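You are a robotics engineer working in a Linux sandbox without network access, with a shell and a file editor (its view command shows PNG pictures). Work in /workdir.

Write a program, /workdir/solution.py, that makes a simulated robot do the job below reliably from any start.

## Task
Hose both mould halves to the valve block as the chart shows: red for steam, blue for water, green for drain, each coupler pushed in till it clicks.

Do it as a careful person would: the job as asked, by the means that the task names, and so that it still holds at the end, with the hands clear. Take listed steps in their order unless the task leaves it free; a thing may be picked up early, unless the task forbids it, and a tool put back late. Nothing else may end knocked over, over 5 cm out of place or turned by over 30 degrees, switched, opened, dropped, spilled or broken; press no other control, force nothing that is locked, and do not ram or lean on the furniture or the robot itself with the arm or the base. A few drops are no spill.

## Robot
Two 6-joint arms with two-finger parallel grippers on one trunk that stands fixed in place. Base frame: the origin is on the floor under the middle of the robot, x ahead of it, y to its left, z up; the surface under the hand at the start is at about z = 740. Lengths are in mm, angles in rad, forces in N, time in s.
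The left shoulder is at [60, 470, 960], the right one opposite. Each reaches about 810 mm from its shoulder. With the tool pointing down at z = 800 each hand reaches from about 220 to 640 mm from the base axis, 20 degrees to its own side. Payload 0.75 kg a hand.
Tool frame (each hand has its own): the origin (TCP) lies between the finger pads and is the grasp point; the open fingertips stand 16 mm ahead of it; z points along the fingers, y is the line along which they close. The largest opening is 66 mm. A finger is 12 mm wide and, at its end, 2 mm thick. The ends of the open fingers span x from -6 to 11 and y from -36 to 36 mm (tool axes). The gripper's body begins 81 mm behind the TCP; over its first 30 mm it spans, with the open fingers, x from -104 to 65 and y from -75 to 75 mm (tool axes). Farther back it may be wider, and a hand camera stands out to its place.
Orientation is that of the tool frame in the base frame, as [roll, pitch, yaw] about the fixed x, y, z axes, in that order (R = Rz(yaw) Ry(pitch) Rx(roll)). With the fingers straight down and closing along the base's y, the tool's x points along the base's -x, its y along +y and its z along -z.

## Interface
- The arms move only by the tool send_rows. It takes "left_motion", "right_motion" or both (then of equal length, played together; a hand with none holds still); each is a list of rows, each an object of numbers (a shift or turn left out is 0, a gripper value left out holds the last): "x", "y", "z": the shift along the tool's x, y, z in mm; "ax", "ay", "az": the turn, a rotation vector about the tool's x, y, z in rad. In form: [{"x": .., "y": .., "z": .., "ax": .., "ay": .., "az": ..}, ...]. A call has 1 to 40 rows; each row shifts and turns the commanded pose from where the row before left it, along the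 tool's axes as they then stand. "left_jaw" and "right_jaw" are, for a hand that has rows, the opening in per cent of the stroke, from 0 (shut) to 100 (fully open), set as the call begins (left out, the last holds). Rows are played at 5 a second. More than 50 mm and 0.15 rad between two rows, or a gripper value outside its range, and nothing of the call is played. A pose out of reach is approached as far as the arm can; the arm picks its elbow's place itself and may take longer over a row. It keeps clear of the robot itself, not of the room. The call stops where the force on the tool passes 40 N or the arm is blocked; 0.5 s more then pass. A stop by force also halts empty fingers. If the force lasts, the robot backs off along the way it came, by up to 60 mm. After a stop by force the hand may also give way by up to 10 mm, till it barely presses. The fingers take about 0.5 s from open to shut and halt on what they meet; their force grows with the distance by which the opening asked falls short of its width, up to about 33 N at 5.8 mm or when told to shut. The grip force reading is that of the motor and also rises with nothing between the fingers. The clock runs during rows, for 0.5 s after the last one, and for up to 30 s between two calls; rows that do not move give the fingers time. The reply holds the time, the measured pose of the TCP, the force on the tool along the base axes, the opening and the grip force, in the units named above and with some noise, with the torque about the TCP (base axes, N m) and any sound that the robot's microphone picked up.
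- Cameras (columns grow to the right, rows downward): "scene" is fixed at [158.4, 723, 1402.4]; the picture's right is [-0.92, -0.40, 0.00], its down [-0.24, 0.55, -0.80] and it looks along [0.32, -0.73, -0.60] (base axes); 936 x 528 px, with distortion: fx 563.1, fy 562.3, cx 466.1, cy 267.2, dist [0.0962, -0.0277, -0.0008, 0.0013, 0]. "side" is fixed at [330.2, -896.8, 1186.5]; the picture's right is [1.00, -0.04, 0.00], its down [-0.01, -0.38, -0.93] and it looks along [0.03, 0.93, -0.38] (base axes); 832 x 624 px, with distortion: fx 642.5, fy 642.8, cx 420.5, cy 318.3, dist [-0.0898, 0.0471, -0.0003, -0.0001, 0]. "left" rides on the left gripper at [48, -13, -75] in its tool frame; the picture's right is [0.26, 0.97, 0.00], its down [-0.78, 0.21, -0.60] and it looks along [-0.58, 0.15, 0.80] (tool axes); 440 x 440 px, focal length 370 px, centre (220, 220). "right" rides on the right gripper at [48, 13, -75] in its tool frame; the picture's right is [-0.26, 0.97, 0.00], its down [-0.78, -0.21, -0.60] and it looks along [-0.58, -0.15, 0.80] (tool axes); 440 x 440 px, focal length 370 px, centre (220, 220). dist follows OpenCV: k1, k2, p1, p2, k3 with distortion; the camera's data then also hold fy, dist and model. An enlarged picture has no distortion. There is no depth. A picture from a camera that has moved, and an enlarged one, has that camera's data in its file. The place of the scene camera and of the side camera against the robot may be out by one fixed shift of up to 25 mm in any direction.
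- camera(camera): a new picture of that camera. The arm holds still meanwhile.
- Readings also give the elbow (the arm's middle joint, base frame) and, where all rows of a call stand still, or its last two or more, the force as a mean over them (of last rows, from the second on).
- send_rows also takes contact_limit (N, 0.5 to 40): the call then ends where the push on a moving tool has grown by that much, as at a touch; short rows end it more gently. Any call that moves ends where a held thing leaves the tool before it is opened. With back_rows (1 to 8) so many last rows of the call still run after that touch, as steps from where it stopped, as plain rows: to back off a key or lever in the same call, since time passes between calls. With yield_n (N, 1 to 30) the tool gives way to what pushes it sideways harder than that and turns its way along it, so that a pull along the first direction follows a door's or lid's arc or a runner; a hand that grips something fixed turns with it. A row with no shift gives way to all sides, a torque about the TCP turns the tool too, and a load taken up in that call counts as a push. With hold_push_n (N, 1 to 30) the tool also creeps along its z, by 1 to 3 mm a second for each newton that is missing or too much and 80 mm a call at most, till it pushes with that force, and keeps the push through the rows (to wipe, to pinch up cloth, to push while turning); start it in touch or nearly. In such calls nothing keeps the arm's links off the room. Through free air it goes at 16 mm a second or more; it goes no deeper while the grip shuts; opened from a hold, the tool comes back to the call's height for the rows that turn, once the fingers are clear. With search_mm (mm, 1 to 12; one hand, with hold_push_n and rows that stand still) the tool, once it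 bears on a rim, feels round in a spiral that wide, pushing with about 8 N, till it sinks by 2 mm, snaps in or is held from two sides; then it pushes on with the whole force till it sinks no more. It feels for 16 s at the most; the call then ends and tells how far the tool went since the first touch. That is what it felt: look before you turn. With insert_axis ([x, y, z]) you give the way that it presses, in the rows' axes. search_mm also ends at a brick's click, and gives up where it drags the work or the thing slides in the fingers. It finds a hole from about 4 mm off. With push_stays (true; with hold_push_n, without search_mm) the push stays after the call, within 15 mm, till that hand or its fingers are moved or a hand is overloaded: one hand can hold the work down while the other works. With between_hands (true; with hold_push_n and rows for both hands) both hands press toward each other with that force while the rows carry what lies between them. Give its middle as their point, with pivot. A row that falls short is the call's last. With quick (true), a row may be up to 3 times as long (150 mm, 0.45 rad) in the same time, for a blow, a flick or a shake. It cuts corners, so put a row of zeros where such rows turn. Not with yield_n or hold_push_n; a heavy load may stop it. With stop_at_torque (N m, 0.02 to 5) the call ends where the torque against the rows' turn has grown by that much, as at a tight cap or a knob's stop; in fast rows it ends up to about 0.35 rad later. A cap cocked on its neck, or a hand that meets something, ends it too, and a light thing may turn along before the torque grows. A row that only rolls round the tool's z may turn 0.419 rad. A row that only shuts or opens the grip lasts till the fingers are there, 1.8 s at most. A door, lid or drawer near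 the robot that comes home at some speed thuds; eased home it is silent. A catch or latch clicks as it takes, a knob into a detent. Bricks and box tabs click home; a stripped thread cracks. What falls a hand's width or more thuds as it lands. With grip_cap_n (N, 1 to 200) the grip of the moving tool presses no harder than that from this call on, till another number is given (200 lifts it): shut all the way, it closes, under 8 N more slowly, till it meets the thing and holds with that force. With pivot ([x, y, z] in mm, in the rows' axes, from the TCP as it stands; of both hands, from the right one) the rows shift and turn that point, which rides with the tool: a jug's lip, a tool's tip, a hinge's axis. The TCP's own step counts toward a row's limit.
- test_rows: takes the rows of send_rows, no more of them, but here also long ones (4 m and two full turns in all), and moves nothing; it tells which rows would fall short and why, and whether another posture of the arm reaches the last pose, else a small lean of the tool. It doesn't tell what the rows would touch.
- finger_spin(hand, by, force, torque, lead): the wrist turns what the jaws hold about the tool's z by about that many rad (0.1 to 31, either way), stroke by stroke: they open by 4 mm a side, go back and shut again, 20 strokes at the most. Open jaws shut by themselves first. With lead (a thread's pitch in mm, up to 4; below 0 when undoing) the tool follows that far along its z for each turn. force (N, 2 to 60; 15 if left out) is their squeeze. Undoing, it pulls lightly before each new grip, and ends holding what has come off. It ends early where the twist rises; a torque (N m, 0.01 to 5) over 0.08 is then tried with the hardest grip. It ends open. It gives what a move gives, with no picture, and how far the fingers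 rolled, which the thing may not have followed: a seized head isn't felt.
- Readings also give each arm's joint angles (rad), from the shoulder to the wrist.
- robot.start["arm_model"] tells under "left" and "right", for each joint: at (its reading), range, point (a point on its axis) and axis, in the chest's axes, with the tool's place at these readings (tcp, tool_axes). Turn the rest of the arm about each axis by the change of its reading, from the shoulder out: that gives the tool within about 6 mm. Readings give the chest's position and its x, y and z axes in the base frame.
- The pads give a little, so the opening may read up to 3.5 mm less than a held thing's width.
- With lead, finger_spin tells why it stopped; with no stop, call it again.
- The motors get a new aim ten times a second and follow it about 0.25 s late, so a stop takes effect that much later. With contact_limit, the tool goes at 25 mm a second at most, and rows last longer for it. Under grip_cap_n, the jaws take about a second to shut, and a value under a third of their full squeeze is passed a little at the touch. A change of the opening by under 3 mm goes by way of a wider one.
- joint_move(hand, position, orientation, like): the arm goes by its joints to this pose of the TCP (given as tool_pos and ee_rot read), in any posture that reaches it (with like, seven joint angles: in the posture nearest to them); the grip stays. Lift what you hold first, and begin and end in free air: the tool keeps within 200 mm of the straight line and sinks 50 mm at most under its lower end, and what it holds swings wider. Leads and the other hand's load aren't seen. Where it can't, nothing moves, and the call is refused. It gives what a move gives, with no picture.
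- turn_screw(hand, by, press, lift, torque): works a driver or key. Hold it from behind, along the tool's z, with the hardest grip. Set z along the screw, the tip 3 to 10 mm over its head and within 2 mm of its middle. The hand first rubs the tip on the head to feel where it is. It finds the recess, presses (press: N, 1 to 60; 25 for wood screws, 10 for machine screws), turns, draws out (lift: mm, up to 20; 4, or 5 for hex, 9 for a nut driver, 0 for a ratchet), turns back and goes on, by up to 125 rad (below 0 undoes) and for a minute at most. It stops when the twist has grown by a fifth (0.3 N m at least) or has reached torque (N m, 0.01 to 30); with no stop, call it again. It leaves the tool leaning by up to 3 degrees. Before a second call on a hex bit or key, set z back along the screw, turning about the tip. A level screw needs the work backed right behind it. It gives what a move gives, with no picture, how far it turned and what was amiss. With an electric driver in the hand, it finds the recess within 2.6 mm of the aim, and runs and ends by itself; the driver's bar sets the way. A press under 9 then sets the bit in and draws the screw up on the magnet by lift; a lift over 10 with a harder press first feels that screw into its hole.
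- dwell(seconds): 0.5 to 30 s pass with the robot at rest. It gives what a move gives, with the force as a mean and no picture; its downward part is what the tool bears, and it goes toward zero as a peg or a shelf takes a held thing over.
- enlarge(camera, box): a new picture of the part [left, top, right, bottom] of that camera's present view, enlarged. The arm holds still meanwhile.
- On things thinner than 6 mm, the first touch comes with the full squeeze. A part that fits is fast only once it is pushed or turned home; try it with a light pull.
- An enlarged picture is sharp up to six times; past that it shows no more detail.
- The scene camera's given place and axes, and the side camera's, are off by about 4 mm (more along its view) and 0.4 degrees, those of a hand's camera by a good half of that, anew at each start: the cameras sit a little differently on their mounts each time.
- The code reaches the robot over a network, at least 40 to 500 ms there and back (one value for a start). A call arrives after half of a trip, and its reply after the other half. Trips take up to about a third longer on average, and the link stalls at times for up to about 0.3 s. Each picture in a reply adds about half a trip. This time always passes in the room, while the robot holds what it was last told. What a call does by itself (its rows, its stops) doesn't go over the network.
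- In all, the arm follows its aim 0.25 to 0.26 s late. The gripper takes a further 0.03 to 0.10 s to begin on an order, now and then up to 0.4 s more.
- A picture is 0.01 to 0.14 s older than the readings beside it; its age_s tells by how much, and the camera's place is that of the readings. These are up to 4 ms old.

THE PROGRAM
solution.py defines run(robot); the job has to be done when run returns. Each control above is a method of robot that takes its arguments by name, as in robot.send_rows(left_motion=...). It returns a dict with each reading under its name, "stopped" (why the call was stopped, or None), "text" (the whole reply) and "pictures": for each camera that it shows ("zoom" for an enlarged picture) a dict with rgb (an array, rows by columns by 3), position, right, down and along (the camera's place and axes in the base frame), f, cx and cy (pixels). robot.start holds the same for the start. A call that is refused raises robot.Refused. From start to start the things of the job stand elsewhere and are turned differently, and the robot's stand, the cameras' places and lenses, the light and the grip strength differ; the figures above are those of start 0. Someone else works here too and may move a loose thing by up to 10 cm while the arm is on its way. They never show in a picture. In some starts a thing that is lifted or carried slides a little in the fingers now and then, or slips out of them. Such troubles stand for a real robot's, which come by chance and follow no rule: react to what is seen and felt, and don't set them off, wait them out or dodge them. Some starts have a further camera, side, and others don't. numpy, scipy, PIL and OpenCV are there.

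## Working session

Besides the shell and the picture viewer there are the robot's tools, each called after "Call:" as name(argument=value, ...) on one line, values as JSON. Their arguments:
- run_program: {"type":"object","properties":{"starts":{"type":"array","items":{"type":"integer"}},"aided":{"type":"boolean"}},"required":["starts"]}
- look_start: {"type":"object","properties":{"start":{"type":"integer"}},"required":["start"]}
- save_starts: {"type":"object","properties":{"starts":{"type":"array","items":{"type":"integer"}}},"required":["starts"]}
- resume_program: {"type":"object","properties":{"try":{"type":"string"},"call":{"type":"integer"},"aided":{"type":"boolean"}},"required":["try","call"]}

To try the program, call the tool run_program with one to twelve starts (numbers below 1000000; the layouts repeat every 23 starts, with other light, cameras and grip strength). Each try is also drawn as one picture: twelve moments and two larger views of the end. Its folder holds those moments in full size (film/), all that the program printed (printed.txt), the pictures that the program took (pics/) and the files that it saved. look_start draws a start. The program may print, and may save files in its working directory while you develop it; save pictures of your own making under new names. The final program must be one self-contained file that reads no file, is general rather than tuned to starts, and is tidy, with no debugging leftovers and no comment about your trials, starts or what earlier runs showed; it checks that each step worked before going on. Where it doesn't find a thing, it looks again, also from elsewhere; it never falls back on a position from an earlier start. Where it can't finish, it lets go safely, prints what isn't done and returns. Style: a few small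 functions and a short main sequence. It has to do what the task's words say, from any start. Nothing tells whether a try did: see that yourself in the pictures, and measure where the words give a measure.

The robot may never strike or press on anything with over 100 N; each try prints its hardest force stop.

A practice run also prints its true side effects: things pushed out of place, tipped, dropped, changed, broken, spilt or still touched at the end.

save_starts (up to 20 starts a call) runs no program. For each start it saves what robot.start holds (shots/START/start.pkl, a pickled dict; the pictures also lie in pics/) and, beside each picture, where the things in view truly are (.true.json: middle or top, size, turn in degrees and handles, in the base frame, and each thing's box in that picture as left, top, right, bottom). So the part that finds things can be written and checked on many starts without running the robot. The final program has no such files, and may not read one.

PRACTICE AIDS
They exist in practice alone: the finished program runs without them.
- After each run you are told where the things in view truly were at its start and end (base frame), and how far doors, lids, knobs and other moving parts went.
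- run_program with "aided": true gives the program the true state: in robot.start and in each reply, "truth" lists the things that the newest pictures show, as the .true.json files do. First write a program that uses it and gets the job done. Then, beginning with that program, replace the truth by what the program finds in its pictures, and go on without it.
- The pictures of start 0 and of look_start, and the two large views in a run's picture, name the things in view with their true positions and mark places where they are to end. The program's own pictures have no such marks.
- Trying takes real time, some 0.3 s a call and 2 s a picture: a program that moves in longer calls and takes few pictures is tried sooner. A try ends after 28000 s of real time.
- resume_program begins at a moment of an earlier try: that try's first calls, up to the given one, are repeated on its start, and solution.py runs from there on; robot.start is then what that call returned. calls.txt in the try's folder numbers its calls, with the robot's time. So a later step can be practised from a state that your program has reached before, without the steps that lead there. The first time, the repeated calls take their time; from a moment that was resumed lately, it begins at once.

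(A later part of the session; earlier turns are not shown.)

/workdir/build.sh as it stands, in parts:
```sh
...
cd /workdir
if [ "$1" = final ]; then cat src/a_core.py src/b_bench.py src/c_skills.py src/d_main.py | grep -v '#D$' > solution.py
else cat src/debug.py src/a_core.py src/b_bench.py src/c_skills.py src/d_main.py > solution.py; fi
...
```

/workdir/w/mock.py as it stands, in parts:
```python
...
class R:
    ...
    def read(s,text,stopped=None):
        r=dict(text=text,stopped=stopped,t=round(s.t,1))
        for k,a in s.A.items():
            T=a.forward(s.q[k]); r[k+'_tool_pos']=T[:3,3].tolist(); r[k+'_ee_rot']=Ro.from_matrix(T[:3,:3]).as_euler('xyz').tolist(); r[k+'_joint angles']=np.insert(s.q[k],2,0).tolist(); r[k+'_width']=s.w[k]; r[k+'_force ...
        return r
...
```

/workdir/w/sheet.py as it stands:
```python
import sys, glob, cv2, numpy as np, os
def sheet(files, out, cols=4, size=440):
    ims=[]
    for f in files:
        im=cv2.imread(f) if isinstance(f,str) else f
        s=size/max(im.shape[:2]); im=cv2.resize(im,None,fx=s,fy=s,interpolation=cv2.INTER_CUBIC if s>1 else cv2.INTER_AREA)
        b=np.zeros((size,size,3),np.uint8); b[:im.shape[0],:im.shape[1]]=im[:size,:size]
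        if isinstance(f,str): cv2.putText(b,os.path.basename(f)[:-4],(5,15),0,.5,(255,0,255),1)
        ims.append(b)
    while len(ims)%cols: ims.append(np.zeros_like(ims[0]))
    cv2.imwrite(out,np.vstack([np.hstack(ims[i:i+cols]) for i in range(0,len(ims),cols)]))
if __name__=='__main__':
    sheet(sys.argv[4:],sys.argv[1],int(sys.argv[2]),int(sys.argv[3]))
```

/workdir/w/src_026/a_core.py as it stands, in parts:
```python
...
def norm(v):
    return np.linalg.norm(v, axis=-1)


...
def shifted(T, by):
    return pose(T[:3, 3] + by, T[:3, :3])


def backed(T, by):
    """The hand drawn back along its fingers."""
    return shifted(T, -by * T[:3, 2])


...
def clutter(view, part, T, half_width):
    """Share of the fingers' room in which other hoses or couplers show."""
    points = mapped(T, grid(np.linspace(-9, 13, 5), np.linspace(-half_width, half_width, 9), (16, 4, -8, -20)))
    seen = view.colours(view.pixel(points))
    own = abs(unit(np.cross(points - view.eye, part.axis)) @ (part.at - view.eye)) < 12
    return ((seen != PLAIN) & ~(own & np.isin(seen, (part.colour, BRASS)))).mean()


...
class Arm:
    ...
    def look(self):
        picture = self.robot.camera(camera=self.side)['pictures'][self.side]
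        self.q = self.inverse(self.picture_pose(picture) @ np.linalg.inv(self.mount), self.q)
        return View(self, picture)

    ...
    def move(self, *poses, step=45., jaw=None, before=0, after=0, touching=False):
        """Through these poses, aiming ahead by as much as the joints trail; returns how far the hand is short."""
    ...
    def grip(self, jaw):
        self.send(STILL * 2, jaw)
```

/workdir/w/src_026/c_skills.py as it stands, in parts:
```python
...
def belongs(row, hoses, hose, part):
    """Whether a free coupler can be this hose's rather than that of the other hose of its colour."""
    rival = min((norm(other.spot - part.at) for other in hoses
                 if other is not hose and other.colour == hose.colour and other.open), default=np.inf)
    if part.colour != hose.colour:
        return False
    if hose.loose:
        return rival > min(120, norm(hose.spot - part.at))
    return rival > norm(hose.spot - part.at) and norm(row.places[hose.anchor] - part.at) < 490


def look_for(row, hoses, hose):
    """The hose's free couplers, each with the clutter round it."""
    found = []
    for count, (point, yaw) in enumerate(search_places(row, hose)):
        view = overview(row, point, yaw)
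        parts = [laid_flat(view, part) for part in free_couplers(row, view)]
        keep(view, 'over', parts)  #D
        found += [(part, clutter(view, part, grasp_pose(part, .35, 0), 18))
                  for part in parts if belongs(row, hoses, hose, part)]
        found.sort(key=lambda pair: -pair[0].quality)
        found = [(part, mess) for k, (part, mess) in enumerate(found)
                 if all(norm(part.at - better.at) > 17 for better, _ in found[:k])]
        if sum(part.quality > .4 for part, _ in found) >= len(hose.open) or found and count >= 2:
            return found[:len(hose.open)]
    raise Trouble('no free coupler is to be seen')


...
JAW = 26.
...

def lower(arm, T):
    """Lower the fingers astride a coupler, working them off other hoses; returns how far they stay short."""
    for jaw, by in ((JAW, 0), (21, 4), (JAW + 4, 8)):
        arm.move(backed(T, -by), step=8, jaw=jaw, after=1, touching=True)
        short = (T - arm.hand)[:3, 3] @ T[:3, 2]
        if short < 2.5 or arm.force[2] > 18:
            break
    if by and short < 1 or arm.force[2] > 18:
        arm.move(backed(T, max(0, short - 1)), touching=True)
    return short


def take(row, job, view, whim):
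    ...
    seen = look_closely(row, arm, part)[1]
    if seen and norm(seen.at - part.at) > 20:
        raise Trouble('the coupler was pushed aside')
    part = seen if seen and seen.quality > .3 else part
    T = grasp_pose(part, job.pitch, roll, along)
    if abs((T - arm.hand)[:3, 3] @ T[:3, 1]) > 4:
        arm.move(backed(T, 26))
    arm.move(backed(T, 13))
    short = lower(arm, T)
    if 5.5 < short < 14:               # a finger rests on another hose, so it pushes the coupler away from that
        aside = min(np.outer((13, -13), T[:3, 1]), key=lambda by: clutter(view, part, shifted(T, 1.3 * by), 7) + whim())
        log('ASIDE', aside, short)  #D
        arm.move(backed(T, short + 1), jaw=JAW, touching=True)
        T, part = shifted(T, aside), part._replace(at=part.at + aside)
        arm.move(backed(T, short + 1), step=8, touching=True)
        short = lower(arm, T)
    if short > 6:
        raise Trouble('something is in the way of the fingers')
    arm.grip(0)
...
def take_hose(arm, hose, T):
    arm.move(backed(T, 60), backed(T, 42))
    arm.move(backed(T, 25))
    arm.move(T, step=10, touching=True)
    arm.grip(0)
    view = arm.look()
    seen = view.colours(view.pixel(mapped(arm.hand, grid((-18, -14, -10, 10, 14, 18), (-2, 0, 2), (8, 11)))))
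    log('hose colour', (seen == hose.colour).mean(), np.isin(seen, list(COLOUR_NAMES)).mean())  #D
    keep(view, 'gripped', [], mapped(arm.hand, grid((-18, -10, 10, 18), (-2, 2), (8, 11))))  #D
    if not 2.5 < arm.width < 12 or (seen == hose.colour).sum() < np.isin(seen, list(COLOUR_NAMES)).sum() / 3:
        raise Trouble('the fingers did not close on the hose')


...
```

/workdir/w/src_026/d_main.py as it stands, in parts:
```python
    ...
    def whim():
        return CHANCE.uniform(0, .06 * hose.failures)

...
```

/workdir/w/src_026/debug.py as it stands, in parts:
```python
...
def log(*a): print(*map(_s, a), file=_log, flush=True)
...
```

View /tmp/s.jpg

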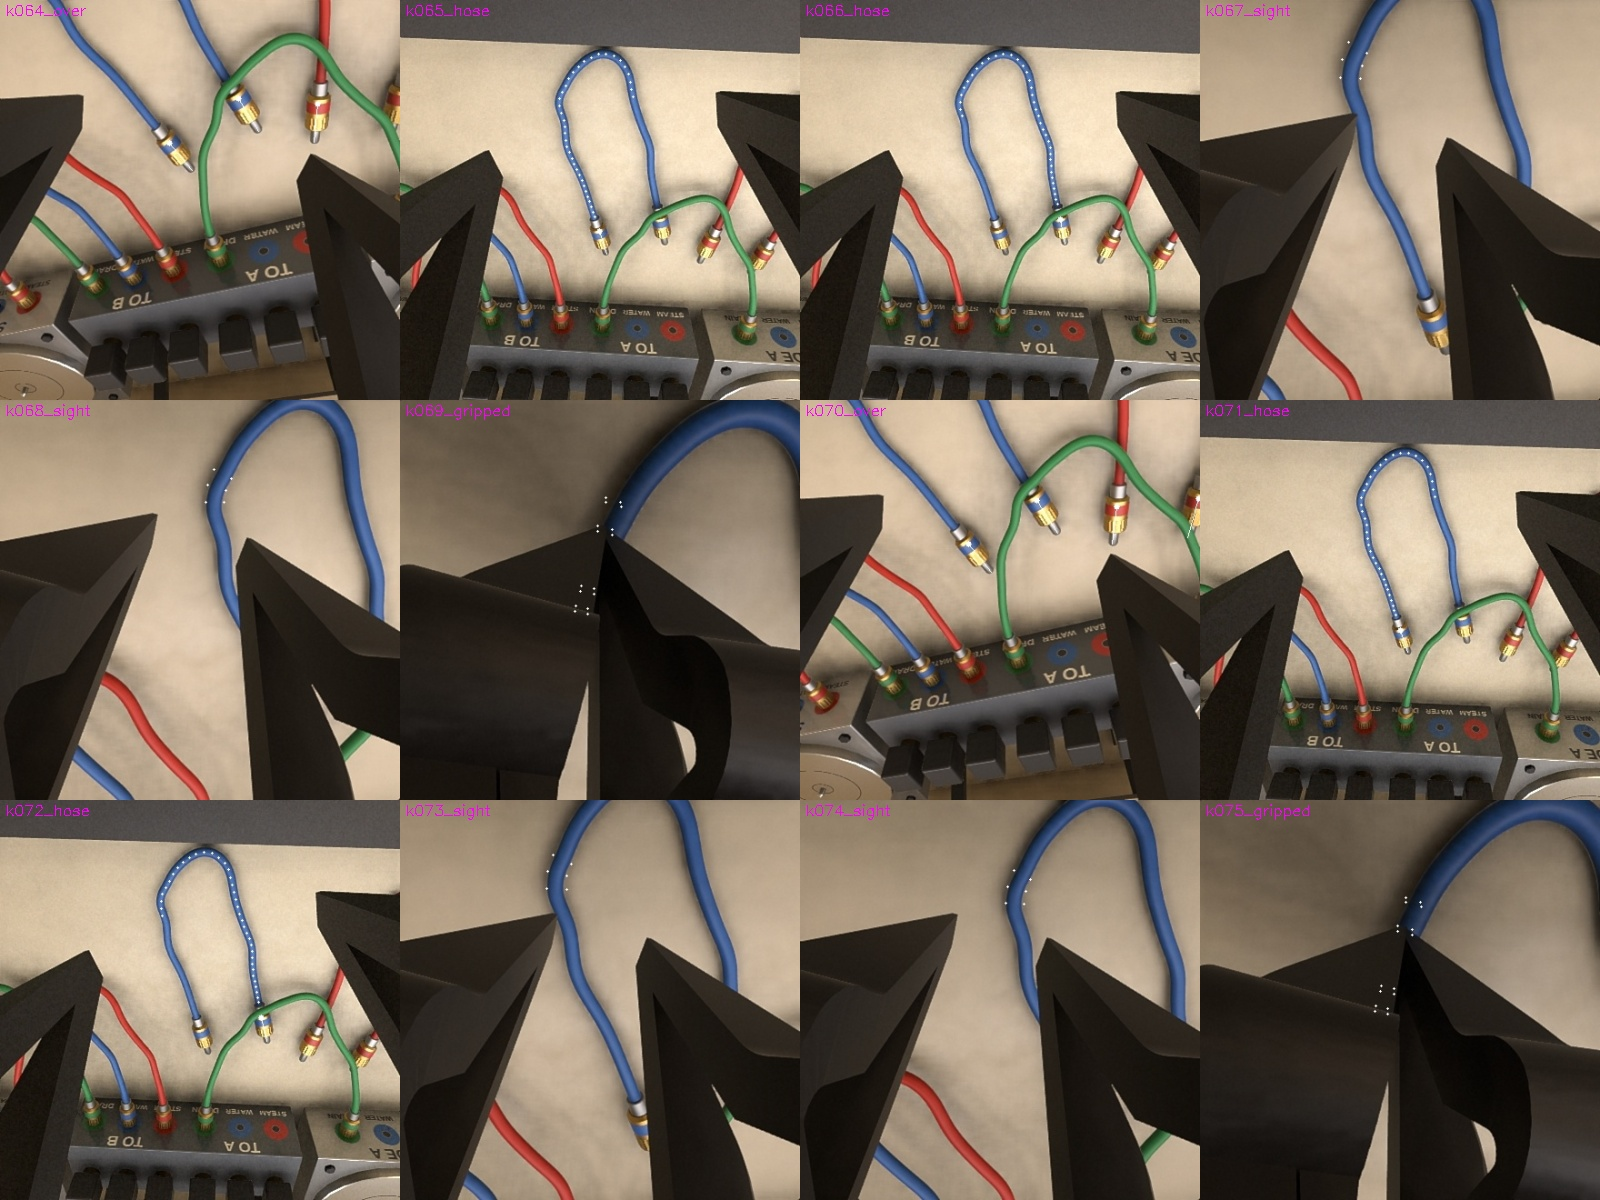

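```bash
cd /workdir && python3 - <<'E'
import glob,re
for d in sorted(glob.glob('runs/02[126]_*')):
    L=open(d+'/log.txt').read().split('\n')
    out=[]
    for i,l in enumerate(L):
        if l.startswith('hose colour'):
            w=re.search(r' w ([\d.]+)',L[i-1]).group(1)
            off=re.search(r'off \[(.*?)\]',L[i-2]).group(1).split()
            F=re.search(r'F \[(.*?)\]',L[i-3]).group(1).split()
            out.append('z%s/F%s/w%s'%(off[2],F[2],w))
    print(d[5:],*out)
E
```

```text
021_start139 z0.3/F6./w7.20 z0.7/F3./w7.20 z0.8/F2.9/w6.70 z-0.2/F2.2/w7.00
021_start142 z0.4/F5.1/w6.70 z1.4/F7./w6.50 z-0.9/F3.2/w7.00 z-0.9/F5.2/w7.00
021_start143 z-0.3/F2.8/w7.20 z-3.4/F-3.5/w7.00 z0.7/F-5./w7.00 z0.4/F1./w6.80
021_start145 z5.3/F-0.9/w0.00 z-2./F1.8/w7.60 z7.4/F8.6/w0.00 z-0.4/F6.3/w3.20 z0.2/F3.3/w6.80 z-0.1/F3.4/w6.80 z-0.3/F4.4/w5.80 z-0./F3.6/w6.50 z-0.5/F2.3/w5.80 z1.5/F8.9/w6.80 z-0.2/F4.4/w7.60 z3.5/F9.5/w0.00 z0.4/F4.4/w0.00 z6.6/F17.7/w1.40 z1.7/F4.9/w0.00 z0.5/F2.2/w7.20 z-0.9/F3.5/w6.50 z-1.2/F2.6/w0.00 z3.3/F12.2/w0.00 z2.8/F9./w0.00 z6.8/F18.7/w1.40
021_start149 z-1.4/F2.6/w6.90 z-0.9/F2.7/w6.70 z-0.4/F2.6/w6.60 z0.9/F2.6/w7.00
021_start151 z-1./F3.2/w6.90 z0.1/F4.4/w7.20 z-0.7/F3.5/w6.60 z0./F3.2/w7.20
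021_start154 z-0.9/F8.1/w7.20 z2./F2.2/w7.60 z2.3/F3.4/w7.20 z-0.5/F2.4/w7.20 z-1.3/F2.5/w7.60
021_start155 z-0.5/F2.5/w7.60 z1./F2.4/w7.20 z0.5/F3.1/w7.60 z0.5/F3.1/w6.80Traceback (most recent call last):
  File "<stdin>", line 7, in <module>
AttributeError: 'NoneType' object has no attribute 'group'
```

```bash
cd /workdir/runs/026_start214 && awk '/PIC 82 /,/PIC 94 /' log.txt | cut -c1-200;  python3 ../../w/sheet.py /tmp/s.jpg 4 400 k08[2-9]* k09[0-3]*
```

```text
PIC 82 over
PLAN left 2 <G [377.7 405.8 749.5] [0.21, 0.98, 0.0] q0.67> 0.35 [0, 0.15, -0.15, 0.30, -0.30] True 0.12
STATE 2 True [0.14] [-136.78  271.24  749.5 ] True 0
l t 635.10 at [374.2 385.2 822.6] lag [ 5  9 -4 -6 -1  7] F [-4.5  2.3  2.5] w 66.10
   off [ 1.5  1.8 -0.8] [ 0.4 -0.1 -0. ]
close <G [377.7 405.8 749.5] [0.21, 0.98, 0.0] q0.67> <G [376.5 406.6 753.5] [0.27, 0.95, -0.13] q0.73>
PIC 83 close
way in 0.00 4.00 [0. 0. 0.] 0.04 0.00 0.00
l t 637.60 at [375.  396.2 810.6] lag [ -7 -13  13  -3  -6 -10] F [ 5.9 -2.9 -4.4] w 1.70
   off [ 1.  -1.8  0.1] [-0.1  0.   0.3]
l t 638.80 at [375.  401.6 791.7] lag [ -7   9  11 -14  -4  11] F [ 1.7 -1.2  2.8] w 1.70
   off [-0.3 -0.6  0.7] [-0.2 -0.  -0.2]
l t 640.10 at [375.7 404.4 781.1] lag [ -5  11   8 -17   1  21] F [ 1.5 -1.8  2.7] w 1.70
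   off [-0.2  0.1 -0.1] [-0.2 -0.  -0.4]
l t 641.70 at [374.3 406.3 780.2] lag [ -2   7   8 -17  -6  17] F [-2.5  0.7  2.3] w 25.80
close <G [376.5 406.6 753.5] [0.27, 0.95, -0.13] q0.73> <G [376.4 406.7 753.6] [0.27, 0.95, -0.13] q0.75>
PIC 84 close
l t 643.80 at [375.2 406.8 772.6] lag [ -7   8   1 -17 -11  16] F [-5.1  0.7  3.1] w 25.80
   off [-1.1  0.5 -0. ] [0.4 0.4 0.3]
l t 645.40 at [378.9 406.8 763.3] lag [-13  17  14 -16 -16   4] F [-3.6 -1.1 17. ] w 24.40
   off [ 1.8 -2.3  3.4] [-0.  -0.6  0.3]
l t 646.80 at [381.3 406.4 762.7] lag [-16  28  12  -9 -12  -5] F [-5.2 -1.4 24.6] w 19.10
   off [ 4.  -3.5  6.6] [-0.1 -1.2 -0.6]
l t 648.10 at [380.1 406.5 763.5] lag [ -8  13  14 -10   4   5] F [ 0.9 -0.7  7.9] w 20.90
   off [ 3.1 -2.2  1.7] [-0.4 -0.7 -0.4]
l t 649.70 at [380.6 406.5 763.7] lag [-8 13 14 -9  5  3] F [-0.2 -0.4  8.3] w 17.40
held <G [3.1 4.2 9.6] [-0.94, 0.01, 0.34] q0.75>
l t 651.80 at [374.7 389.3 793.3] lag [ -1 -10  -5  -3   1 -11] F [ 1.2  0.  -6.6] w 17.40
   off [-0.9 -0.  -0.7] [ 0.1 -0.2  0.1]
find held <G [-1.4 -0.  13.3] [-0.97, -0.01, 0.25] q0.53> was <G [3.1 0.  9.6] [-0.94, 0.0, 0.34] q0.75> covered 0.00 0.85
PIC 85 held
   grip -2.69 12.60
l t 656.50 at [434.5 345.1 792.9] lag [ -7   6  12 -15 -10   8] F [ 1.3 -2.   3. ] w 16.80
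   off [1.4 0.1 0.4] [-0.   0.1  0.1]
l t 657.70 at [443.4 345.6 791.3] lag [ -5   5  -1 -21  -7   5] F [-6.7  0.6  1. ] w 16.80
   off [-1.7  0.3 -1.2] [-0.2  0.5  0.1]
l t 659.20 at [455.9 345.7 792.5] lag [ -8   4   0 -10  -7  -3] F [-6.2  0.6  0.9] w 16.80
   off [0.8 0.3 0. ] [ 0.5 -0.2 -0.5]
find held <G [-1.1 -0.1 12.4] [-1.0, 0.02, 0.08] q0.59> was <G [-1.4 -0.  13.3] [-0.97, -0.01, 0.25] q0.53> covered 0.00 0.93
PIC 86 held
   grip -1.40 12.30
port [0.02 0.28 0.11] 0.56
l t 661.50 at [463.8 346.4 792.2] lag [-7  6 -6 -4 -1 -5] F [-6.3  0.7  2.3] w 16.80
   off [-0.9  0.5 -0.2] [-0.1 -0.1  0.2]
   tip [-13.88   0.6   -0.18] angle [0.21 0.11]
l t 662.70 at [469.2 344.8 792.1] lag [-10  10 -14  -8   7 -12] F [-7.5  0.4  2. ] w 16.80
   off [-1.5 -1.3 -0.3] [-0.3 -0.1  0.4]
   tip [-8.54 -1.05 -0.22] angle [0.39 0.12]
l t 664.00 at [476.5 347.3 792.1] lag [ -6   3  -2 -15  -5  -1] F [-7.2  0.7  1.3] w 16.80
   off [ 1.8  1.1 -0.3] [ 0.2  0.3 -0.4]
   tip [-1.29  0.88 -0.48] angle [-0.42 -0.33]
l t 665.20 at [476.  347.  790.2] lag [  5 -20   9 -15  -7  13] F [ 8.6 -1.8 -5.1] w 16.80
   off [ 0.2  0.9 -2.2] [-0.   0.   0.2]
   tip [-1.76  1.04 -2.21] angle [ 0.21 -0.02]
l t 666.40 at [475.4 346.  792.3] lag [  3 -21  -1 -14  -8  -2] F [ 0.2 -0.3 -6.1] w 16.80
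   off [-1.3 -0.2 -0.1] [ 0.2  0.4 -0.1]
   tip [-2.4  -0.18 -0.42] angle [-0.13 -0.42]
l t 668.00 at [481.6 344.7 793.7] lag [-11   2  -5  -3  -8  -6] F [-9.5  2.   1.4] w 16.80
   off [-1.1 -1.6  1.3] [ 0.1 -0.1 -0.2]
   tip [ 3.89 -1.65  1.36] angle [-0.19  0.1 ]
PUSH 15.00 -0.00
l t 669.30 at [486.1 346.8 793.5] lag [-26  -4 -23 -16 -21  -8] F [-15.6   1.1  -1.3] w 16.80
   tip [8.53 0.6  1.46] angle [0.19 0.49]
   tip [8.53 0.6  1.46] angle [0.19 0.49]
PUSH 22.00 -0.00
l t 671.20 at [491.2 347.5 793.3] lag [-28 -11 -26 -29 -15   5] F [-17.7  -0.8  -6.2] w 16.50
   tip [13.76  1.05  1.75] angle [0.1  1.31]
   tip [13.76  1.05  1.75] angle [0.1  1.31]
PUSH 27.00 -0.00
l t 673.00 at [496.3 347.5 793.9] lag [-34 -12 -31 -34 -24   4] F [-23.4  -0.3  -3.3] w 16.50
   tip [18.81  1.1   2.37] angle [0.24 1.25]
   tip [18.81  1.1   2.37] angle [0.24 1.25]
PUSH 32.00 -0.00
l t 674.90 at [503.7 347.8 796.3] lag [-37  -9 -37 -43 -22   7] F [-25.3  -0.3  -4.9] w 16.80
   tip [26.36  1.28  5.19] angle [0.49 1.93]
l t 676.30 at [503.4 347.4 796.4] lag [ 0  0  0 -4 -1 -2] F [-0.3 -0.2 -0.6] w 16.50
PUSH -10.00 0.00
l t 677.50 at [503.  347.2 796.3] lag [ 16 -15  19  -5   1   4] F [13.  -1.7 -4.3] w 16.50
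l t 678.90 at [502.9 347.2 796.2] lag [ 3  0  1 -9 -1  2] F [-3.2  0.9 -1.3] w 16.50
find held <G [13.7 -0.7 13.1] [-0.99, 0.01, 0.12] q0.56> was <G [-1.1 -0.1 12.4] [-1.0, 0.02, 0.08] q0.59> covered 0.00 0.81
PIC 87 held
   grip 12.96 14.66
   tip [10.91 -0.05  0.92] angle [ 0.63 -0.8 ]
NO CLICK
l t 681.40 at [481.5 346.1 795.6] lag [  3 -21  14 -14 -11   7] F [ 7.8 -2.1 -3.9] w 16.50
   off [ 1.7 -0.6  0.9] [-0.2 -0.4  0.3]
l t 682.60 at [462.8 345.  795.3] lag [ -1 -22  18  -5 -13  -4] F [ 8.  -2.4 -4.1] w 16.50
   off [ 1.1 -1.2  0.6] [ 0.2 -0.2  0. ]
l t 684.00 at [470.1 346.6 795.1] lag [-8  4 -7 -3  3 -7] F [-7.4  1.4  0.7] w 16.50
   off [-1.6  0.3  0.5] [-0.3 -0.2 -0.3]
find held <G [13.3 -0.7 13.8] [-0.99, -0.0, 0.1] q0.56> was <G [13.7 -0.7 13.1] [-0.99, 0.01, 0.12] q0.56> covered 0.00 0.87
PIC 88 held
   grip 12.61 15.10
TROUBLE the coupler has slid in the fingers
PUT DOWN [448.04 384.34 749.5 ]
l t 686.90 at [459.4 384.1 777.2] lag [ -9   7   4 -21   2  12] F [ 0.9 -1.3  3.5] w 16.50
   off [-0.4 -1.1  0.6] [-0.4 -0.2  0.1]
l t 689.20 at [454.7 385.7 889. ] lag [  2 -15 -10  -1   2  -9] F [ 0.   0.4 -3.1] w 30.70
   off [-1.1  1.5 -1. ] [0.2 0.2 0.1]
FAILED [2] the coupler has slid in the fingers
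l t 691.00 at [376.7 375.7 948.7] lag [  6 -17  13  -4  -2  -7] F [ 8.  -2.1 -0.9] w 65.50
   off [1.6 0.  1.4] [-0.2 -0.   0.1]
PIC 89 over
PLAN left 2 <G [440.7 367.2 749.5] [0.7, 0.72, 0.0] q0.59> 0.35 [0, 0.15, -0.15, 0.30, -0.30] True 0.57
STATE 1 True [0.11] [-74.3  231.76 749.5 ] True 0
l t 695.00 at [424.5 351.4 824.8] lag [  9   8  10 -16  -5  23] F [1.6 0.3 3. ] w 65.50
   off [-0.2  0.7  1.4] [-0.2  0.  -0.5]
close <G [440.7 367.2 749.5] [0.7, 0.72, 0.0] q0.59> <G [440.6 368.4 750.5] [0.71, 0.7, -0.07] q0.74>
PIC 90 close
way in 0.00 4.00 [ 2.81 -2.85  0.  ] 0.13 0.03 0.01
l t 697.40 at [435.1 356.1 807.6] lag [-3  6 -4  0 -8 -3] F [-6.   2.   2.1] w 2.90
   off [ 0.6 -0.6  0.1] [ 0.3 -0.1  0. ]
l t 698.60 at [436.9 360.3 787.4] lag [ -5   7   7 -10  -5   9] F [ 0.6 -0.1  3.1] w 2.90
   off [-1.6 -0.3 -0.9] [-0.1  0.   0.2]
l t 699.80 at [441.6 361.9 778.6] lag [ -3   6  -8 -15   0  15] F [-6.4  1.2  2.7] w 2.90
   off [ 1.2 -0.6 -0.1] [-0.3 -0.1 -0.1]
l t 701.10 at [437.5 365.5 778. ] lag [ -3 -17  13 -19  -4  19] F [ 6.  -4.2 -3.6] w 2.90
   off [-0.1  0.1 -0.6] [0.1 0.3 0.1]
l t 702.70 at [437.1 367.  778.1] lag [ -3 -16   9  -7  -5   4] F [ 5.9 -2.4 -4.9] w 25.80
close <G [440.6 368.4 750.5] [0.71, 0.7, -0.07] q0.74> <G [439.8 367.1 752.3] [0.71, 0.7, -0.08] q0.75>
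PIC 91 close
l t 704.80 at [438.8 364.9 772.7] lag [-7  8 -9 -2  0 -6] F [-6.6  1.   2.9] w 25.80
   off [-0.1 -1.2  1.5] [-0.  -0.4 -0.3]
l t 706.50 at [447.6 363.  766.7] lag [-16  20   6  -9  -9   4] F [-7.8  0.1 12.7] w 26.40
   off [ 6.3 -5.5  7.9] [-0.3 -1.2 -0. ]
l t 708.10 at [448.4 363.1 766. ] lag [-18  30  20 -12 -11  -1] F [-2.5 -2.2 20.2] w 24.60
   off [ 6.3 -6.2 11.2] [-0.2 -1.3 -0.7]
l t 709.30 at [444.7 368.2 768.8] lag [-2 -5 19 -5 -3 -3] F [ 6.  -2.   0.6] w 21.50
   off [4.5 0.7 4.5] [-0.1 -0.5  0.4]
ASIDE [-9.14  9.25  0.  ] 6.75
l t 711.10 at [440.8 366.8 769. ] lag [  4  -6  14 -13 -10   0] F [ 1.8 -0.7 -0.7] w 26.10
   off [ 1.  -0.3  2.8] [-0.1  0.1  0.4]
l t 712.60 at [432.9 373.2 768.2] lag [-13 -10  15 -12  -4   7] F [ 7.3 -3.  -2.5] w 26.40
   off [ 2.2 -3.1  2. ] [-0.1 -0.4  0. ]
l t 714.30 at [434.1 373.8 765.3] lag [-16  24  10 -12  -8  10] F [-8.1 -0.6 15.4] w 25.80
   off [ 1.9 -4.   6.5] [-0.1 -0.7 -0.2]
l t 715.70 at [436.  372.6 764.4] lag [-18  31  14 -24 -12  17] F [-7.4 -1.  22. ] w 20.30
   off [ 3.  -6.   9.5] [-0.5 -0.9 -0.1]
l t 717.00 at [435.6 373.7 766.9] lag [ -9  -8  21 -12   0   0] F [ 4.4 -3.2 -0.8] w 21.20
   off [ 4.3 -3.2  3.6] [-0.4 -0.5  0.1]
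l t 718.60 at [433.9 374.8 766.3] lag [-9 -7 16 -9 -1  0] F [ 3.4 -3.   0. ] w 16.50
held <G [ 4.9  3.4 13.2] [-0.94, 0.0, 0.34] q0.75>
l t 720.70 at [421.3 362.9 795.2] lag [  6 -16  -3 -11  -1   7] F [ 1.1 -0.7 -6.7] w 16.80
   off [ 0.2  0.7 -0.7] [ 0.1  0.5 -0. ]
find held <G [ 7.4 -0.4 12.8] [-0.94, 0.06, 0.33] q0.41> was <G [ 4.9  0.  13.2] [-0.94, 0.0, 0.34] q0.75> covered 0.04 0.80
PIC 92 held
   grip 5.40 14.62
l t 724.60 at [441.1 346.5 794.2] lag [ -4   3  12   3  -4 -14] F [1.7 0.  2.5] w 16.80
   off [ 0.6  1.1 -0.4] [-0.  -0.3  1. ]
l t 725.80 at [452.  342.5 795.2] lag [ -7   2   4 -23 -10  13] F [-7.1  1.5  1.2] w 16.80
   off [-0.4 -3.1  0.6] [-0.1  0.5 -0.7]
l t 727.20 at [462.9 346.7 793.8] lag [ -6   0   3 -17  -6   8] F [-5.7  2.6  2. ] w 16.80
   off [ 0.4  1.  -0.8] [ 0.1 -0.1  0. ]
find held <G [ 7.2 -0.6 13.4] [-0.94, 0.03, 0.34] q0.58> was <G [ 7.4 -0.4 12.8] [-0.94, 0.06, 0.33] q0.41> covered 0.00 0.93
PIC 93 held
   grip 4.88 15.08
TROUBLE the coupler has slid in the fingers
PUT DOWN [449.65 384.45 749.5 ]
l t 730.00 at [452.5 384.1 780.2] lag [ -2  12  12 -53  -1  51] F [ 1.2 -1.5  6.8] w 16.80
   off [ 0.7 -0.9  3.6] [-0.6 -0.6 -0.5]
l t 732.50 at [438.1 387.7 891.2] lag [  9  -8  -9 -10  -3   7] F [ 0.8  0.4 -4.3] w 29.60
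   off [-2.1  2.9  1.2] [ 0.1 -0.2  0. ]
FAILED [2] the coupler has slid in the fingers
l t 734.30 at [377.8 377.2 945.3] lag [ 10 -14  -9  -4   1   4] F [ 0.1  1.1 -4.5] w 65.80
   off [ 1.1  1.4 -2. ] [0.3 0.  0.2]
PIC 94 over
```

View /tmp/s.jpg

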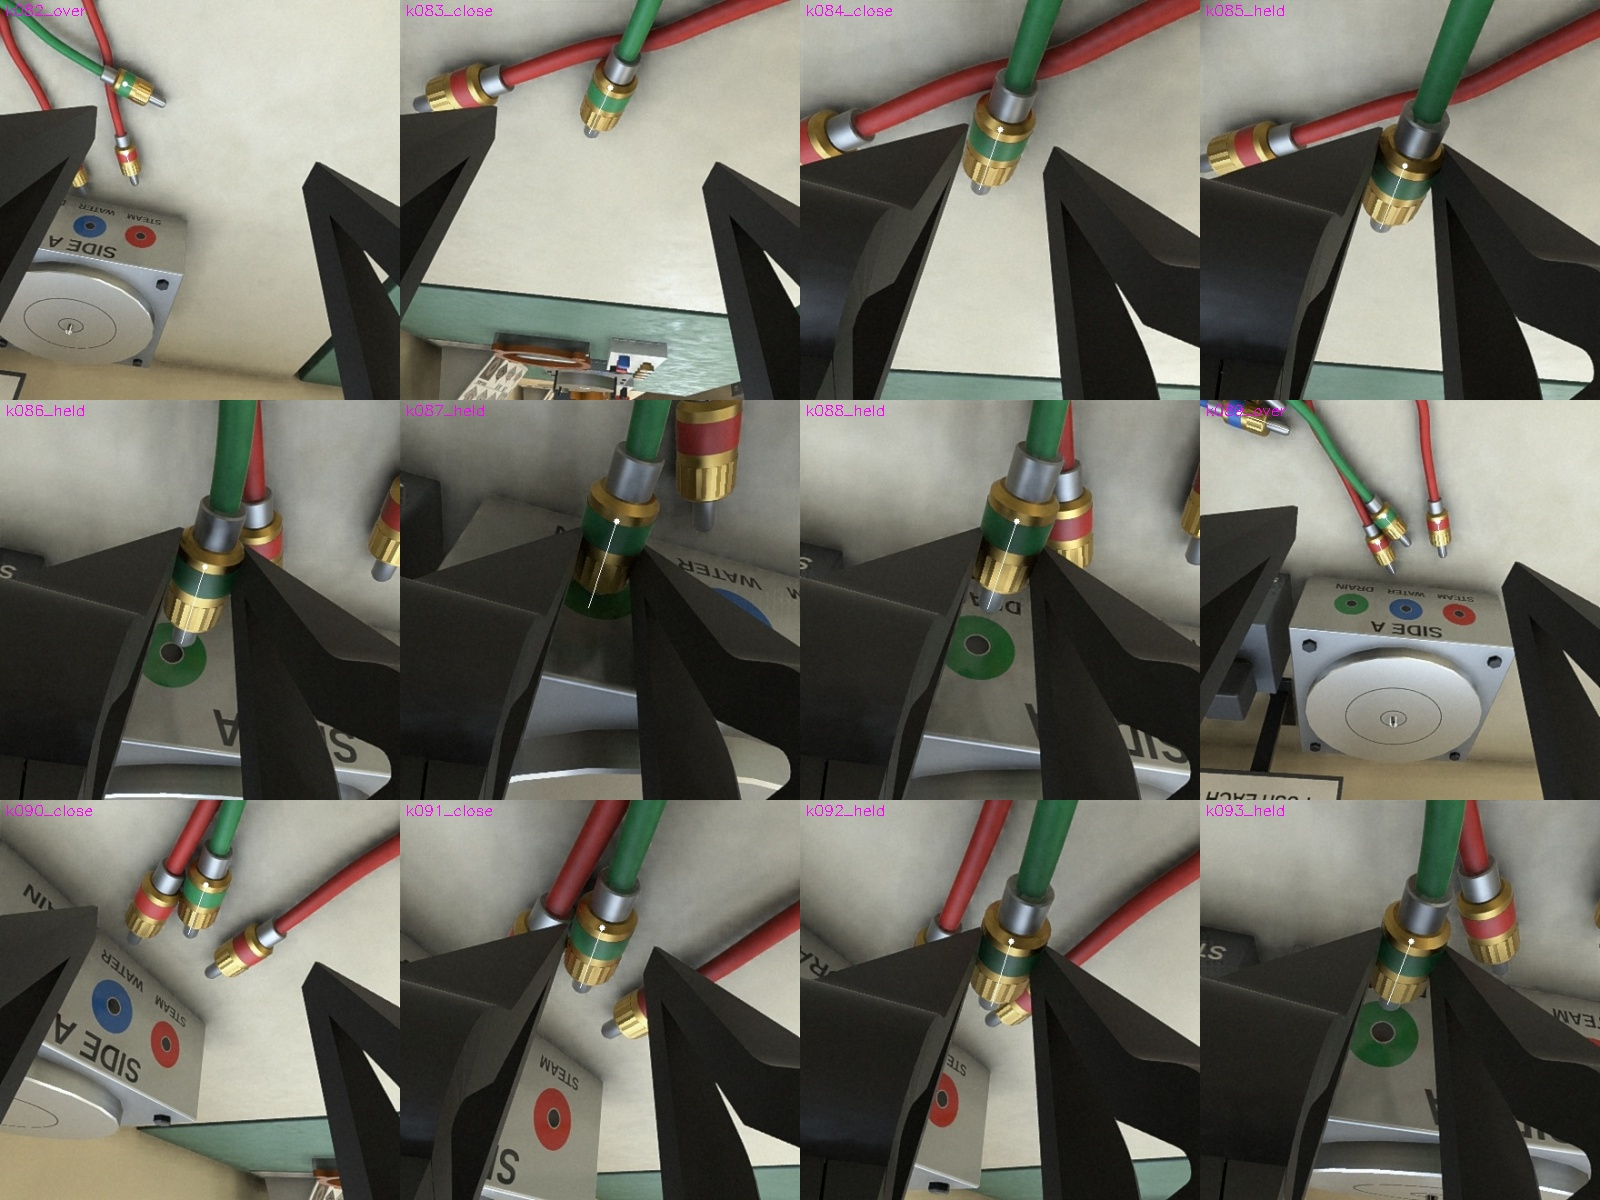

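```bash
cd /workdir && cp -r src w/src_026 2>/dev/null; grep -n "^hose (\|PIC 6[0-6] " runs/026_start202/log.txt; python3 - <<'E'
import re
p='src/c_skills.py'; s=open(p).read()
old=s[s.index("    if part.colour != hose.colour:\n        return False"):s.index("def look_for")]
new='''    clear = 120 if hose.loose else max(120, 220 - 20 * hose.failures)
    return (part.colour == hose.colour and rival > min(clear, norm(hose.spot - part.at))
            and (hose.loose or norm(row.places[hose.anchor] - part.at) < 490))


'''
s=s.replace(old,new)
s=s.replace('''            return found[:len(hose.open)]
''','''            found.sort(key=lambda pair: (pair[0].quality <= .4, norm(pair[0].at - hose.spot)))
            return found[:len(hose.open)]
''')
s=s.replace('''    arm.move(T, step=10, touching=True)
    arm.grip(0)
    view = arm.look()''','''    lower(arm, T)
    arm.grip(0)
    view = arm.look()''')
s=s.replace('"""Lower the fingers astride a coupler, working them off other hoses; returns how far they stay short."""','"""Lower the open fingers to a grip, working them off other hoses; returns how far they stay short."""')
old=s[s.index("        aside = min(np.outer((13, -13)"):s.index("        short = lower(arm, T)\n    if short > 6")]
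new='''        aside = min(np.outer((17, -17), T[:3, 1]), key=lambda by: clutter(view, part, shifted(T, by), 7) + whim())
        log('ASIDE', aside, short)  #D
        arm.move(backed(T, short + 3), jaw=JAW, touching=True)
        arm.move(backed(shifted(T, 1.3 * aside), short + 3), step=8, touching=True)
        T, part = shifted(T, aside), part._replace(at=part.at + aside)
'''
s=s.replace(old,new)
open(p,'w').write(s)
E
ls w/src_026; diff w/src_026/c_skills.py src/c_skills.py; cd runs/026_start202; awk '/PIC 11 /,/PIC 17 /' log.txt | cut -c1-200;  python3 ../../w/sheet.py /tmp/s.jpg 4 400 k01[1-8]*
```

```text
3:hose (6, 9) [ 403.82 -218.25  749.5 ]
4:hose (7, 10) [473.41 -55.25 749.5 ]
5:hose (8, 11) [494.67 115.91 749.5 ]
6:hose (2, 5) [457.12 495.25 749.5 ]
7:hose (1, 4) [468.11 216.78 749.5 ]
8:hose (0, 3) [487.58 383.04 749.5 ]
546:PIC 60 over
549:PIC 61 over
552:PIC 62 over
555:PIC 63 over
558:PIC 64 over
561:PIC 65 over
564:PIC 66 over
a_core.py
b_bench.py
c_skills.py
d_main.py
debug.py
src
x_exp.py
157,161c157,159
<     if part.colour != hose.colour:
<         return False
<     if hose.loose:
<         return rival > min(120, norm(hose.spot - part.at))
<     return rival > norm(hose.spot - part.at) and norm(row.places[hose.anchor] - part.at) < 490
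---
>     clear = 120 if hose.loose else max(120, 220 - 20 * hose.failures)
>     return (part.colour == hose.colour and rival > min(clear, norm(hose.spot - part.at))
>             and (hose.loose or norm(row.places[hose.anchor] - part.at) < 490))
176a175
>             found.sort(key=lambda pair: (pair[0].quality <= .4, norm(pair[0].at - hose.spot)))
315c314
<     """Lower the fingers astride a coupler, working them off other hoses; returns how far they stay short."""
---
>     """Lower the open fingers to a grip, working them off other hoses; returns how far they stay short."""
341c340
<         aside = min(np.outer((13, -13), T[:3, 1]), key=lambda by: clutter(view, part, shifted(T, 1.3 * by), 7) + whim())
---
>         aside = min(np.outer((17, -17), T[:3, 1]), key=lambda by: clutter(view, part, shifted(T, by), 7) + whim())
343c342,343
<         arm.move(backed(T, short + 1), jaw=JAW, touching=True)
---
>         arm.move(backed(T, short + 3), jaw=JAW, touching=True)
>         arm.move(backed(shifted(T, 1.3 * aside), short + 3), step=8, touching=True)
345d344
<         arm.move(backed(T, short + 1), step=8, touching=True)
515c514
<     arm.move(T, step=10, touching=True)
---
>     lower(arm, T)
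PIC 11 over
PLAN right 9 <R [411.8 -72.5 749.5] [0.37, -0.93, 0.0] q0.43> 0.35 [0, 0.15, 0.30] True 0.39
STATE 2 True [0.05] [-158.09 -201.84  749.5 ] True 0
r t 117.60 at [405.1 -53.3 821.7] lag [ 6  2  3 -5 -4  3] F [ -9.6 -15.7   0.3] w 65.50
   off [ 1.9 -2.1 -1.7] [-0.3  0.2 -0.3]
close <R [411.8 -72.5 749.5] [0.37, -0.93, 0.0] q0.43> <R [410.7 -72.  752.4] [0.41, -0.91, -0.1] q0.80>
PIC 12 close
way in 0.00 4.00 [0. 0. 0.] 0.07 0.00 0.00
r t 119.80 at [404.9 -58.2 805.5] lag [ -4 -26  18  -1  -6  -4] F [ 9.1 14.6 -3.3] w 2.40
   off [-1.4  3.9 -3.6] [0.7 0.5 0.1]
r t 121.00 at [408.5 -65.8 794.4] lag [-7  5 14 -9 -6  3] F [2.5 3.1 2.4] w 2.40
   off [0.2 0.9 4.7] [ 0.1 -0.6  0.1]
r t 122.30 at [407.7 -67.3 780.8] lag [-11   5  16   5  -8  -6] F [0.8 2.  2.6] w 2.40
   off [-1.7  1.7  0.7] [0.  0.1 0.2]
r t 124.30 at [407.9 -67.8 780. ] lag [-8  5 14  0 -5 -2] F [-1.  -0.5  0.1] w 26.20
close <R [410.7 -72.  752.4] [0.41, -0.91, -0.1] q0.80> <R [410.8 -72.1 752.1] [0.41, -0.91, -0.1] q0.75>
PIC 13 close
r t 126.20 at [412.8 -73.  771.6] lag [ -7   4  19  -6 -12   3] F [2.2 2.9 1.9] w 26.20
   off [ 2.4 -1.9  0.5] [-0.2 -0.2 -0.2]
r t 128.00 at [414.1 -71.4 766. ] lag [ -5  17  23   6 -12   1] F [ 2.1  3.8 10.4] w 26.20
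   off [2.3 2.7 7.5] [ 0.9 -0.4 -0.3]
r t 129.30 at [415.6 -71.1 765.5] lag [ -5  20  29  -7 -17  -1] F [-0.9  1.4 12.1] w 21.00
   off [ 3.4  3.9 10.9] [ 0.9 -0.6  0.1]
r t 130.70 at [415.4 -70.8 764.7] lag [ -9  29  23  -4 -14   6] F [ 1.8  5.6 16.9] w 29.00
   off [ 2.8  5.2 14. ] [ 1.1 -0.9  0.3]
ASIDE [-11.85  -5.35   0.  ] 6.43
r t 131.90 at [412.6 -73.7 766.6] lag [ 6  9  5 10  1  0] F [-2.2 -4.5  5. ] w 26.60
   off [ 1.7 -1.3  0.9] [ 0.2 -0.2 -0.3]
r t 133.30 at [403.7 -79.1 767.3] lag [ 13 -12  18   2  -3   5] F [ 9.1 10.1 -0.9] w 26.20
   off [ 4.6 -1.3  1.6] [ 0.8 -0.1 -0.6]
r t 135.20 at [403.6 -78.9 765.8] lag [  5  19  18   1 -10   3] F [-5.1 -7.2 10.1] w 26.20
   off [3.7 0.5 7.3] [ 0.5 -0.7  0. ]
r t 136.60 at [404.9 -78.3 765.2] lag [  7  23  23   9 -14   3] F [ 3.2  1.  13.4] w 21.00
   off [ 4.6  2.1 10.6] [ 0.9 -0.7 -0.3]
r t 137.90 at [405.4 -76.3 765.1] lag [  1  28  26   0 -15   4] F [-2.3 -3.  16. ] w 29.70
   off [ 4.6  4.9 14.4] [ 1.1 -1.2  0.2]
TROUBLE something is in the way of the fingers
r t 140.40 at [399.  -71.6 883.2] lag [  6 -26   7  -3 -10  -3] F [-1.2  0.2 -3.9] w 30.10
   off [-2.1 -2.6 -6.8] [-0.6  1.3 -0.2]
FAILED [9] something is in the way of the fingers
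r t 144.20 at [338.1 -92.7 950.3] lag [ -6 -15   7   3  -1  -1] F [ 7.5 10.6  0.5] w 66.10
   off [0.2 1.  2.6] [ 0.6 -0.9  0.3]
PIC 14 over
PLAN right 9 <R [405.8 -75.3 749.5] [0.26, -0.97, 0.0] q0.60> 0.35 [0, 0.15, 0.30] True 0.74
STATE 1 True [0.13] [-164.01 -204.73  749.5 ] True 0
r t 149.20 at [402.2 -55.8 822.6] lag [ 6  0  8 -3 -7  8] F [ -9.7 -15.9   1.1] w 66.10
   off [ 2.3 -2.6 -0.7] [-0.7 -0.2 -0.2]
close <R [405.8 -75.3 749.5] [0.26, -0.97, 0.0] q0.60> <R [404.9 -76.  751.9] [0.32, -0.94, -0.1] q0.81>
PIC 15 close
way in 0.00 4.00 [0. 0. 0.] 0.09 0.00 0.00
r t 151.70 at [400.6 -64.6 807. ] lag [ -4 -23  13   3  -6  -8] F [ 9.6 14.2 -2.8] w 1.00
   off [-0.9  1.3 -1.6] [ 0.4  0.1 -0.4]
r t 152.80 at [404.6 -68.8 794.6] lag [-4  9 13 -8 -3  2] F [0.3 2.3 2.4] w 1.00
   off [1.5 1.8 5.4] [ 0.6 -0.4  0.6]
r t 154.30 at [403.9 -72.3 780.1] lag [-5  9 15 -7 -3  6] F [1.  1.6 3. ] w 1.00
   off [0.1 0.6 0.6] [ 0.  -0.2 -0.3]
r t 155.90 at [403.6 -73.7 778.5] lag [-4  8 11 -5 -3  5] F [-2.  -1.6  2.8] w 26.20
close <R [404.9 -76.  751.9] [0.32, -0.94, -0.1] q0.81> <R [404.8 -75.9 751.8] [0.32, -0.94, -0.1] q0.78>
PIC 16 close
r t 158.00 at [403.5 -74.9 770.5] lag [-8  7 17 -1 -9 -4] F [-0.2  3.4  2.4] w 26.20
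   off [-1.   0.1 -0.4] [-0.4 -0.1  0.3]
r t 159.80 at [405.  -73.5 765.5] lag [-12  19  22   3 -12   3] F [ 3.5  7.2 11.6] w 25.90
   off [-0.5  4.5  7.2] [ 0.9 -0.2 -0.2]
r t 161.20 at [407.  -73.2 765.6] lag [-11  23  28  -8 -17   0] F [-4.6  0.1 14.4] w 20.60
   off [ 1.1  5.7 11.3] [ 1.1 -0.4  0.2]
r t 162.60 at [406.9 -73.1 765.3] lag [-14  28  31  -6 -25   5] F [-3.6  1.2 16.3] w 29.70
   off [ 0.7  6.8 14.9] [ 1.  -0.6 -0. ]
ASIDE [-12.32  -4.14   0.  ] 7.94
r t 164.20 at [405.8 -76.1 766.4] lag [-7  7  9  1  2 -2] F [4.7 8.  5.2] w 25.50
   off [ 1.  -0.2 -0.4] [ 0.1 -0.2  0.2]
r t 165.90 at [395.7 -82.1 768.2] lag [10 -8  9  5  1  3] F [ 9.  11.2 -0.9] w 25.90
   off [ 3.2 -2.1  1.3] [ 0.6 -0.1 -0.8]
r t 167.70 at [397.1 -80.9 766.2] lag [ 6 25 12 -1 -1 -3] F [0.6 0.6 9.1] w 25.90
   off [3.9 1.3 7.9] [ 1.  -0.7 -0.1]
r t 169.20 at [399.2 -80.  765.3] lag [ 4 25 18  6 -8  5] F [-1.3 -1.4 12.1] w 20.60
   off [ 5.7  3.1 11. ] [ 1.  -1.1 -0. ]
r t 170.70 at [398.  -79.5 764.8] lag [  1  32  23  13 -13   1] F [ 3.8  4.  17.5] w 29.40
   off [ 4.2  4.5 14.4] [ 1.2 -1.1 -0.3]
TROUBLE something is in the way of the fingers
r t 173.10 at [392.9 -75.6 881.7] lag [  7 -21  -5  -2   1   1] F [ 0.7 -0.7 -4.5] w 29.70
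   off [-1.7 -3.6 -8.3] [-0.4  1.2 -0.1]
FAILED [9] something is in the way of the fingers
r t 176.80 at [332.3 -95.3 952.4] lag [ -4 -15  10   1  -3  -7] F [ 6.9 10.7  0.9] w 65.80
   off [1.  1.7 4.6] [ 0.6 -0.6 -0.4]
PIC 17 over
```

View /tmp/s.jpg

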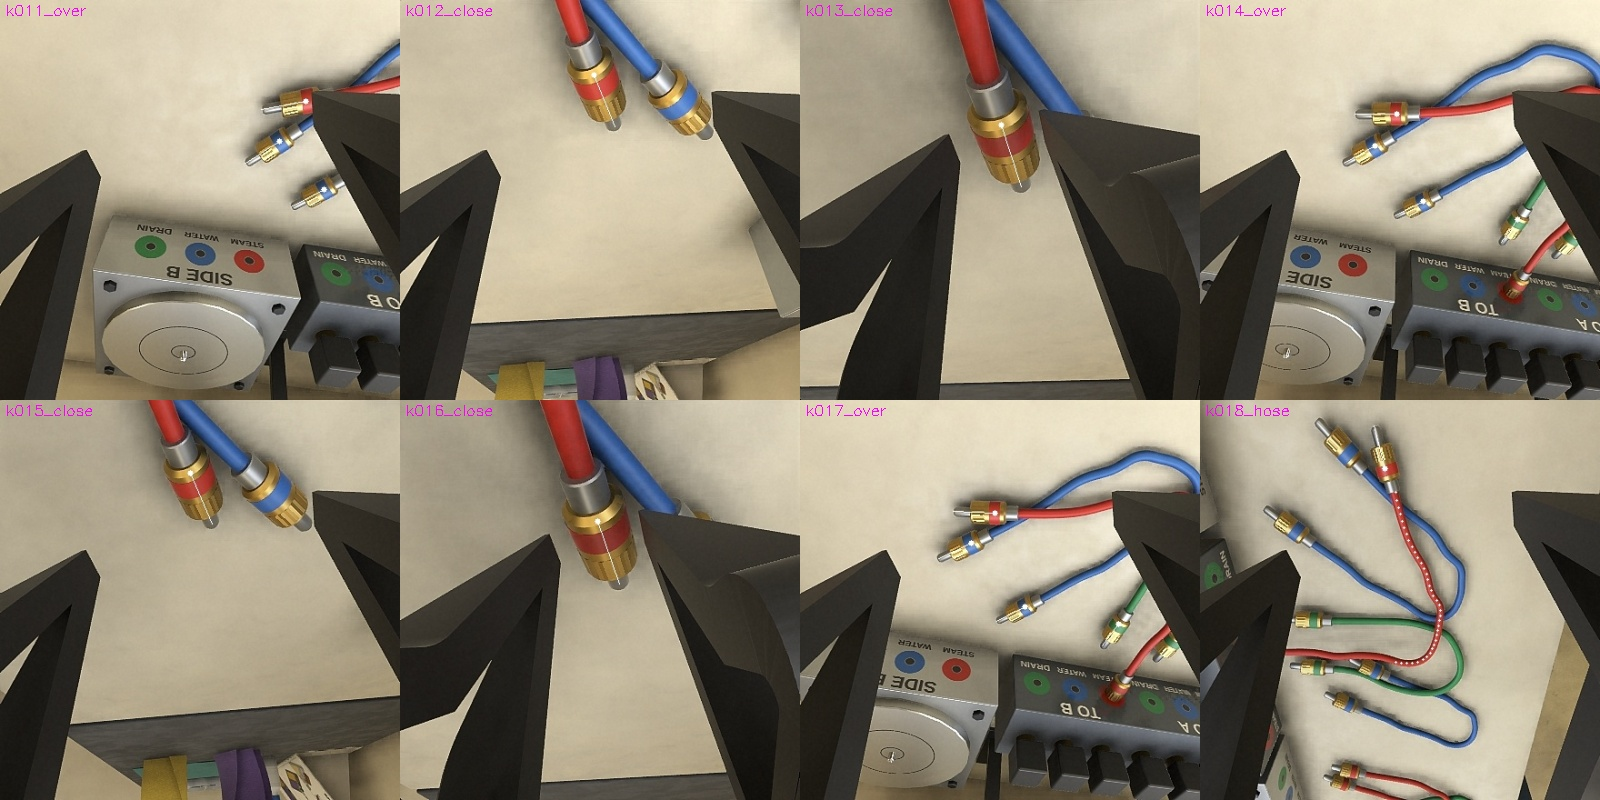

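```bash
cd /workdir && rm -rf w/src_026/src && sed -i 's/max(120, 220 - 20 \* hose.failures)/max(120, 200 - 20 * hose.failures)/' src/c_skills.py && ./build.sh && for s in 1 2 3; do timeout 500 python3 w/mock.py $s 2>&1 | tail -3; done; rm -rf w/src_027; cp -r src w/src_027
```

```text
1476 solution.py

ports [0, 1, 2, 3, 4, 5, 6, 7, 8, 9, 10, 11] colours ok True robot t 525 real 17

ports [0, 1, 2, 3, 4, 5, 6, 7, 8, 9, 10, 11] colours ok True robot t 493 real 16

ports [0, 1, 2, 3, 4, 5, 6, 7, 8, 9, 10, 11] colours ok True robot t 518 real 17
```

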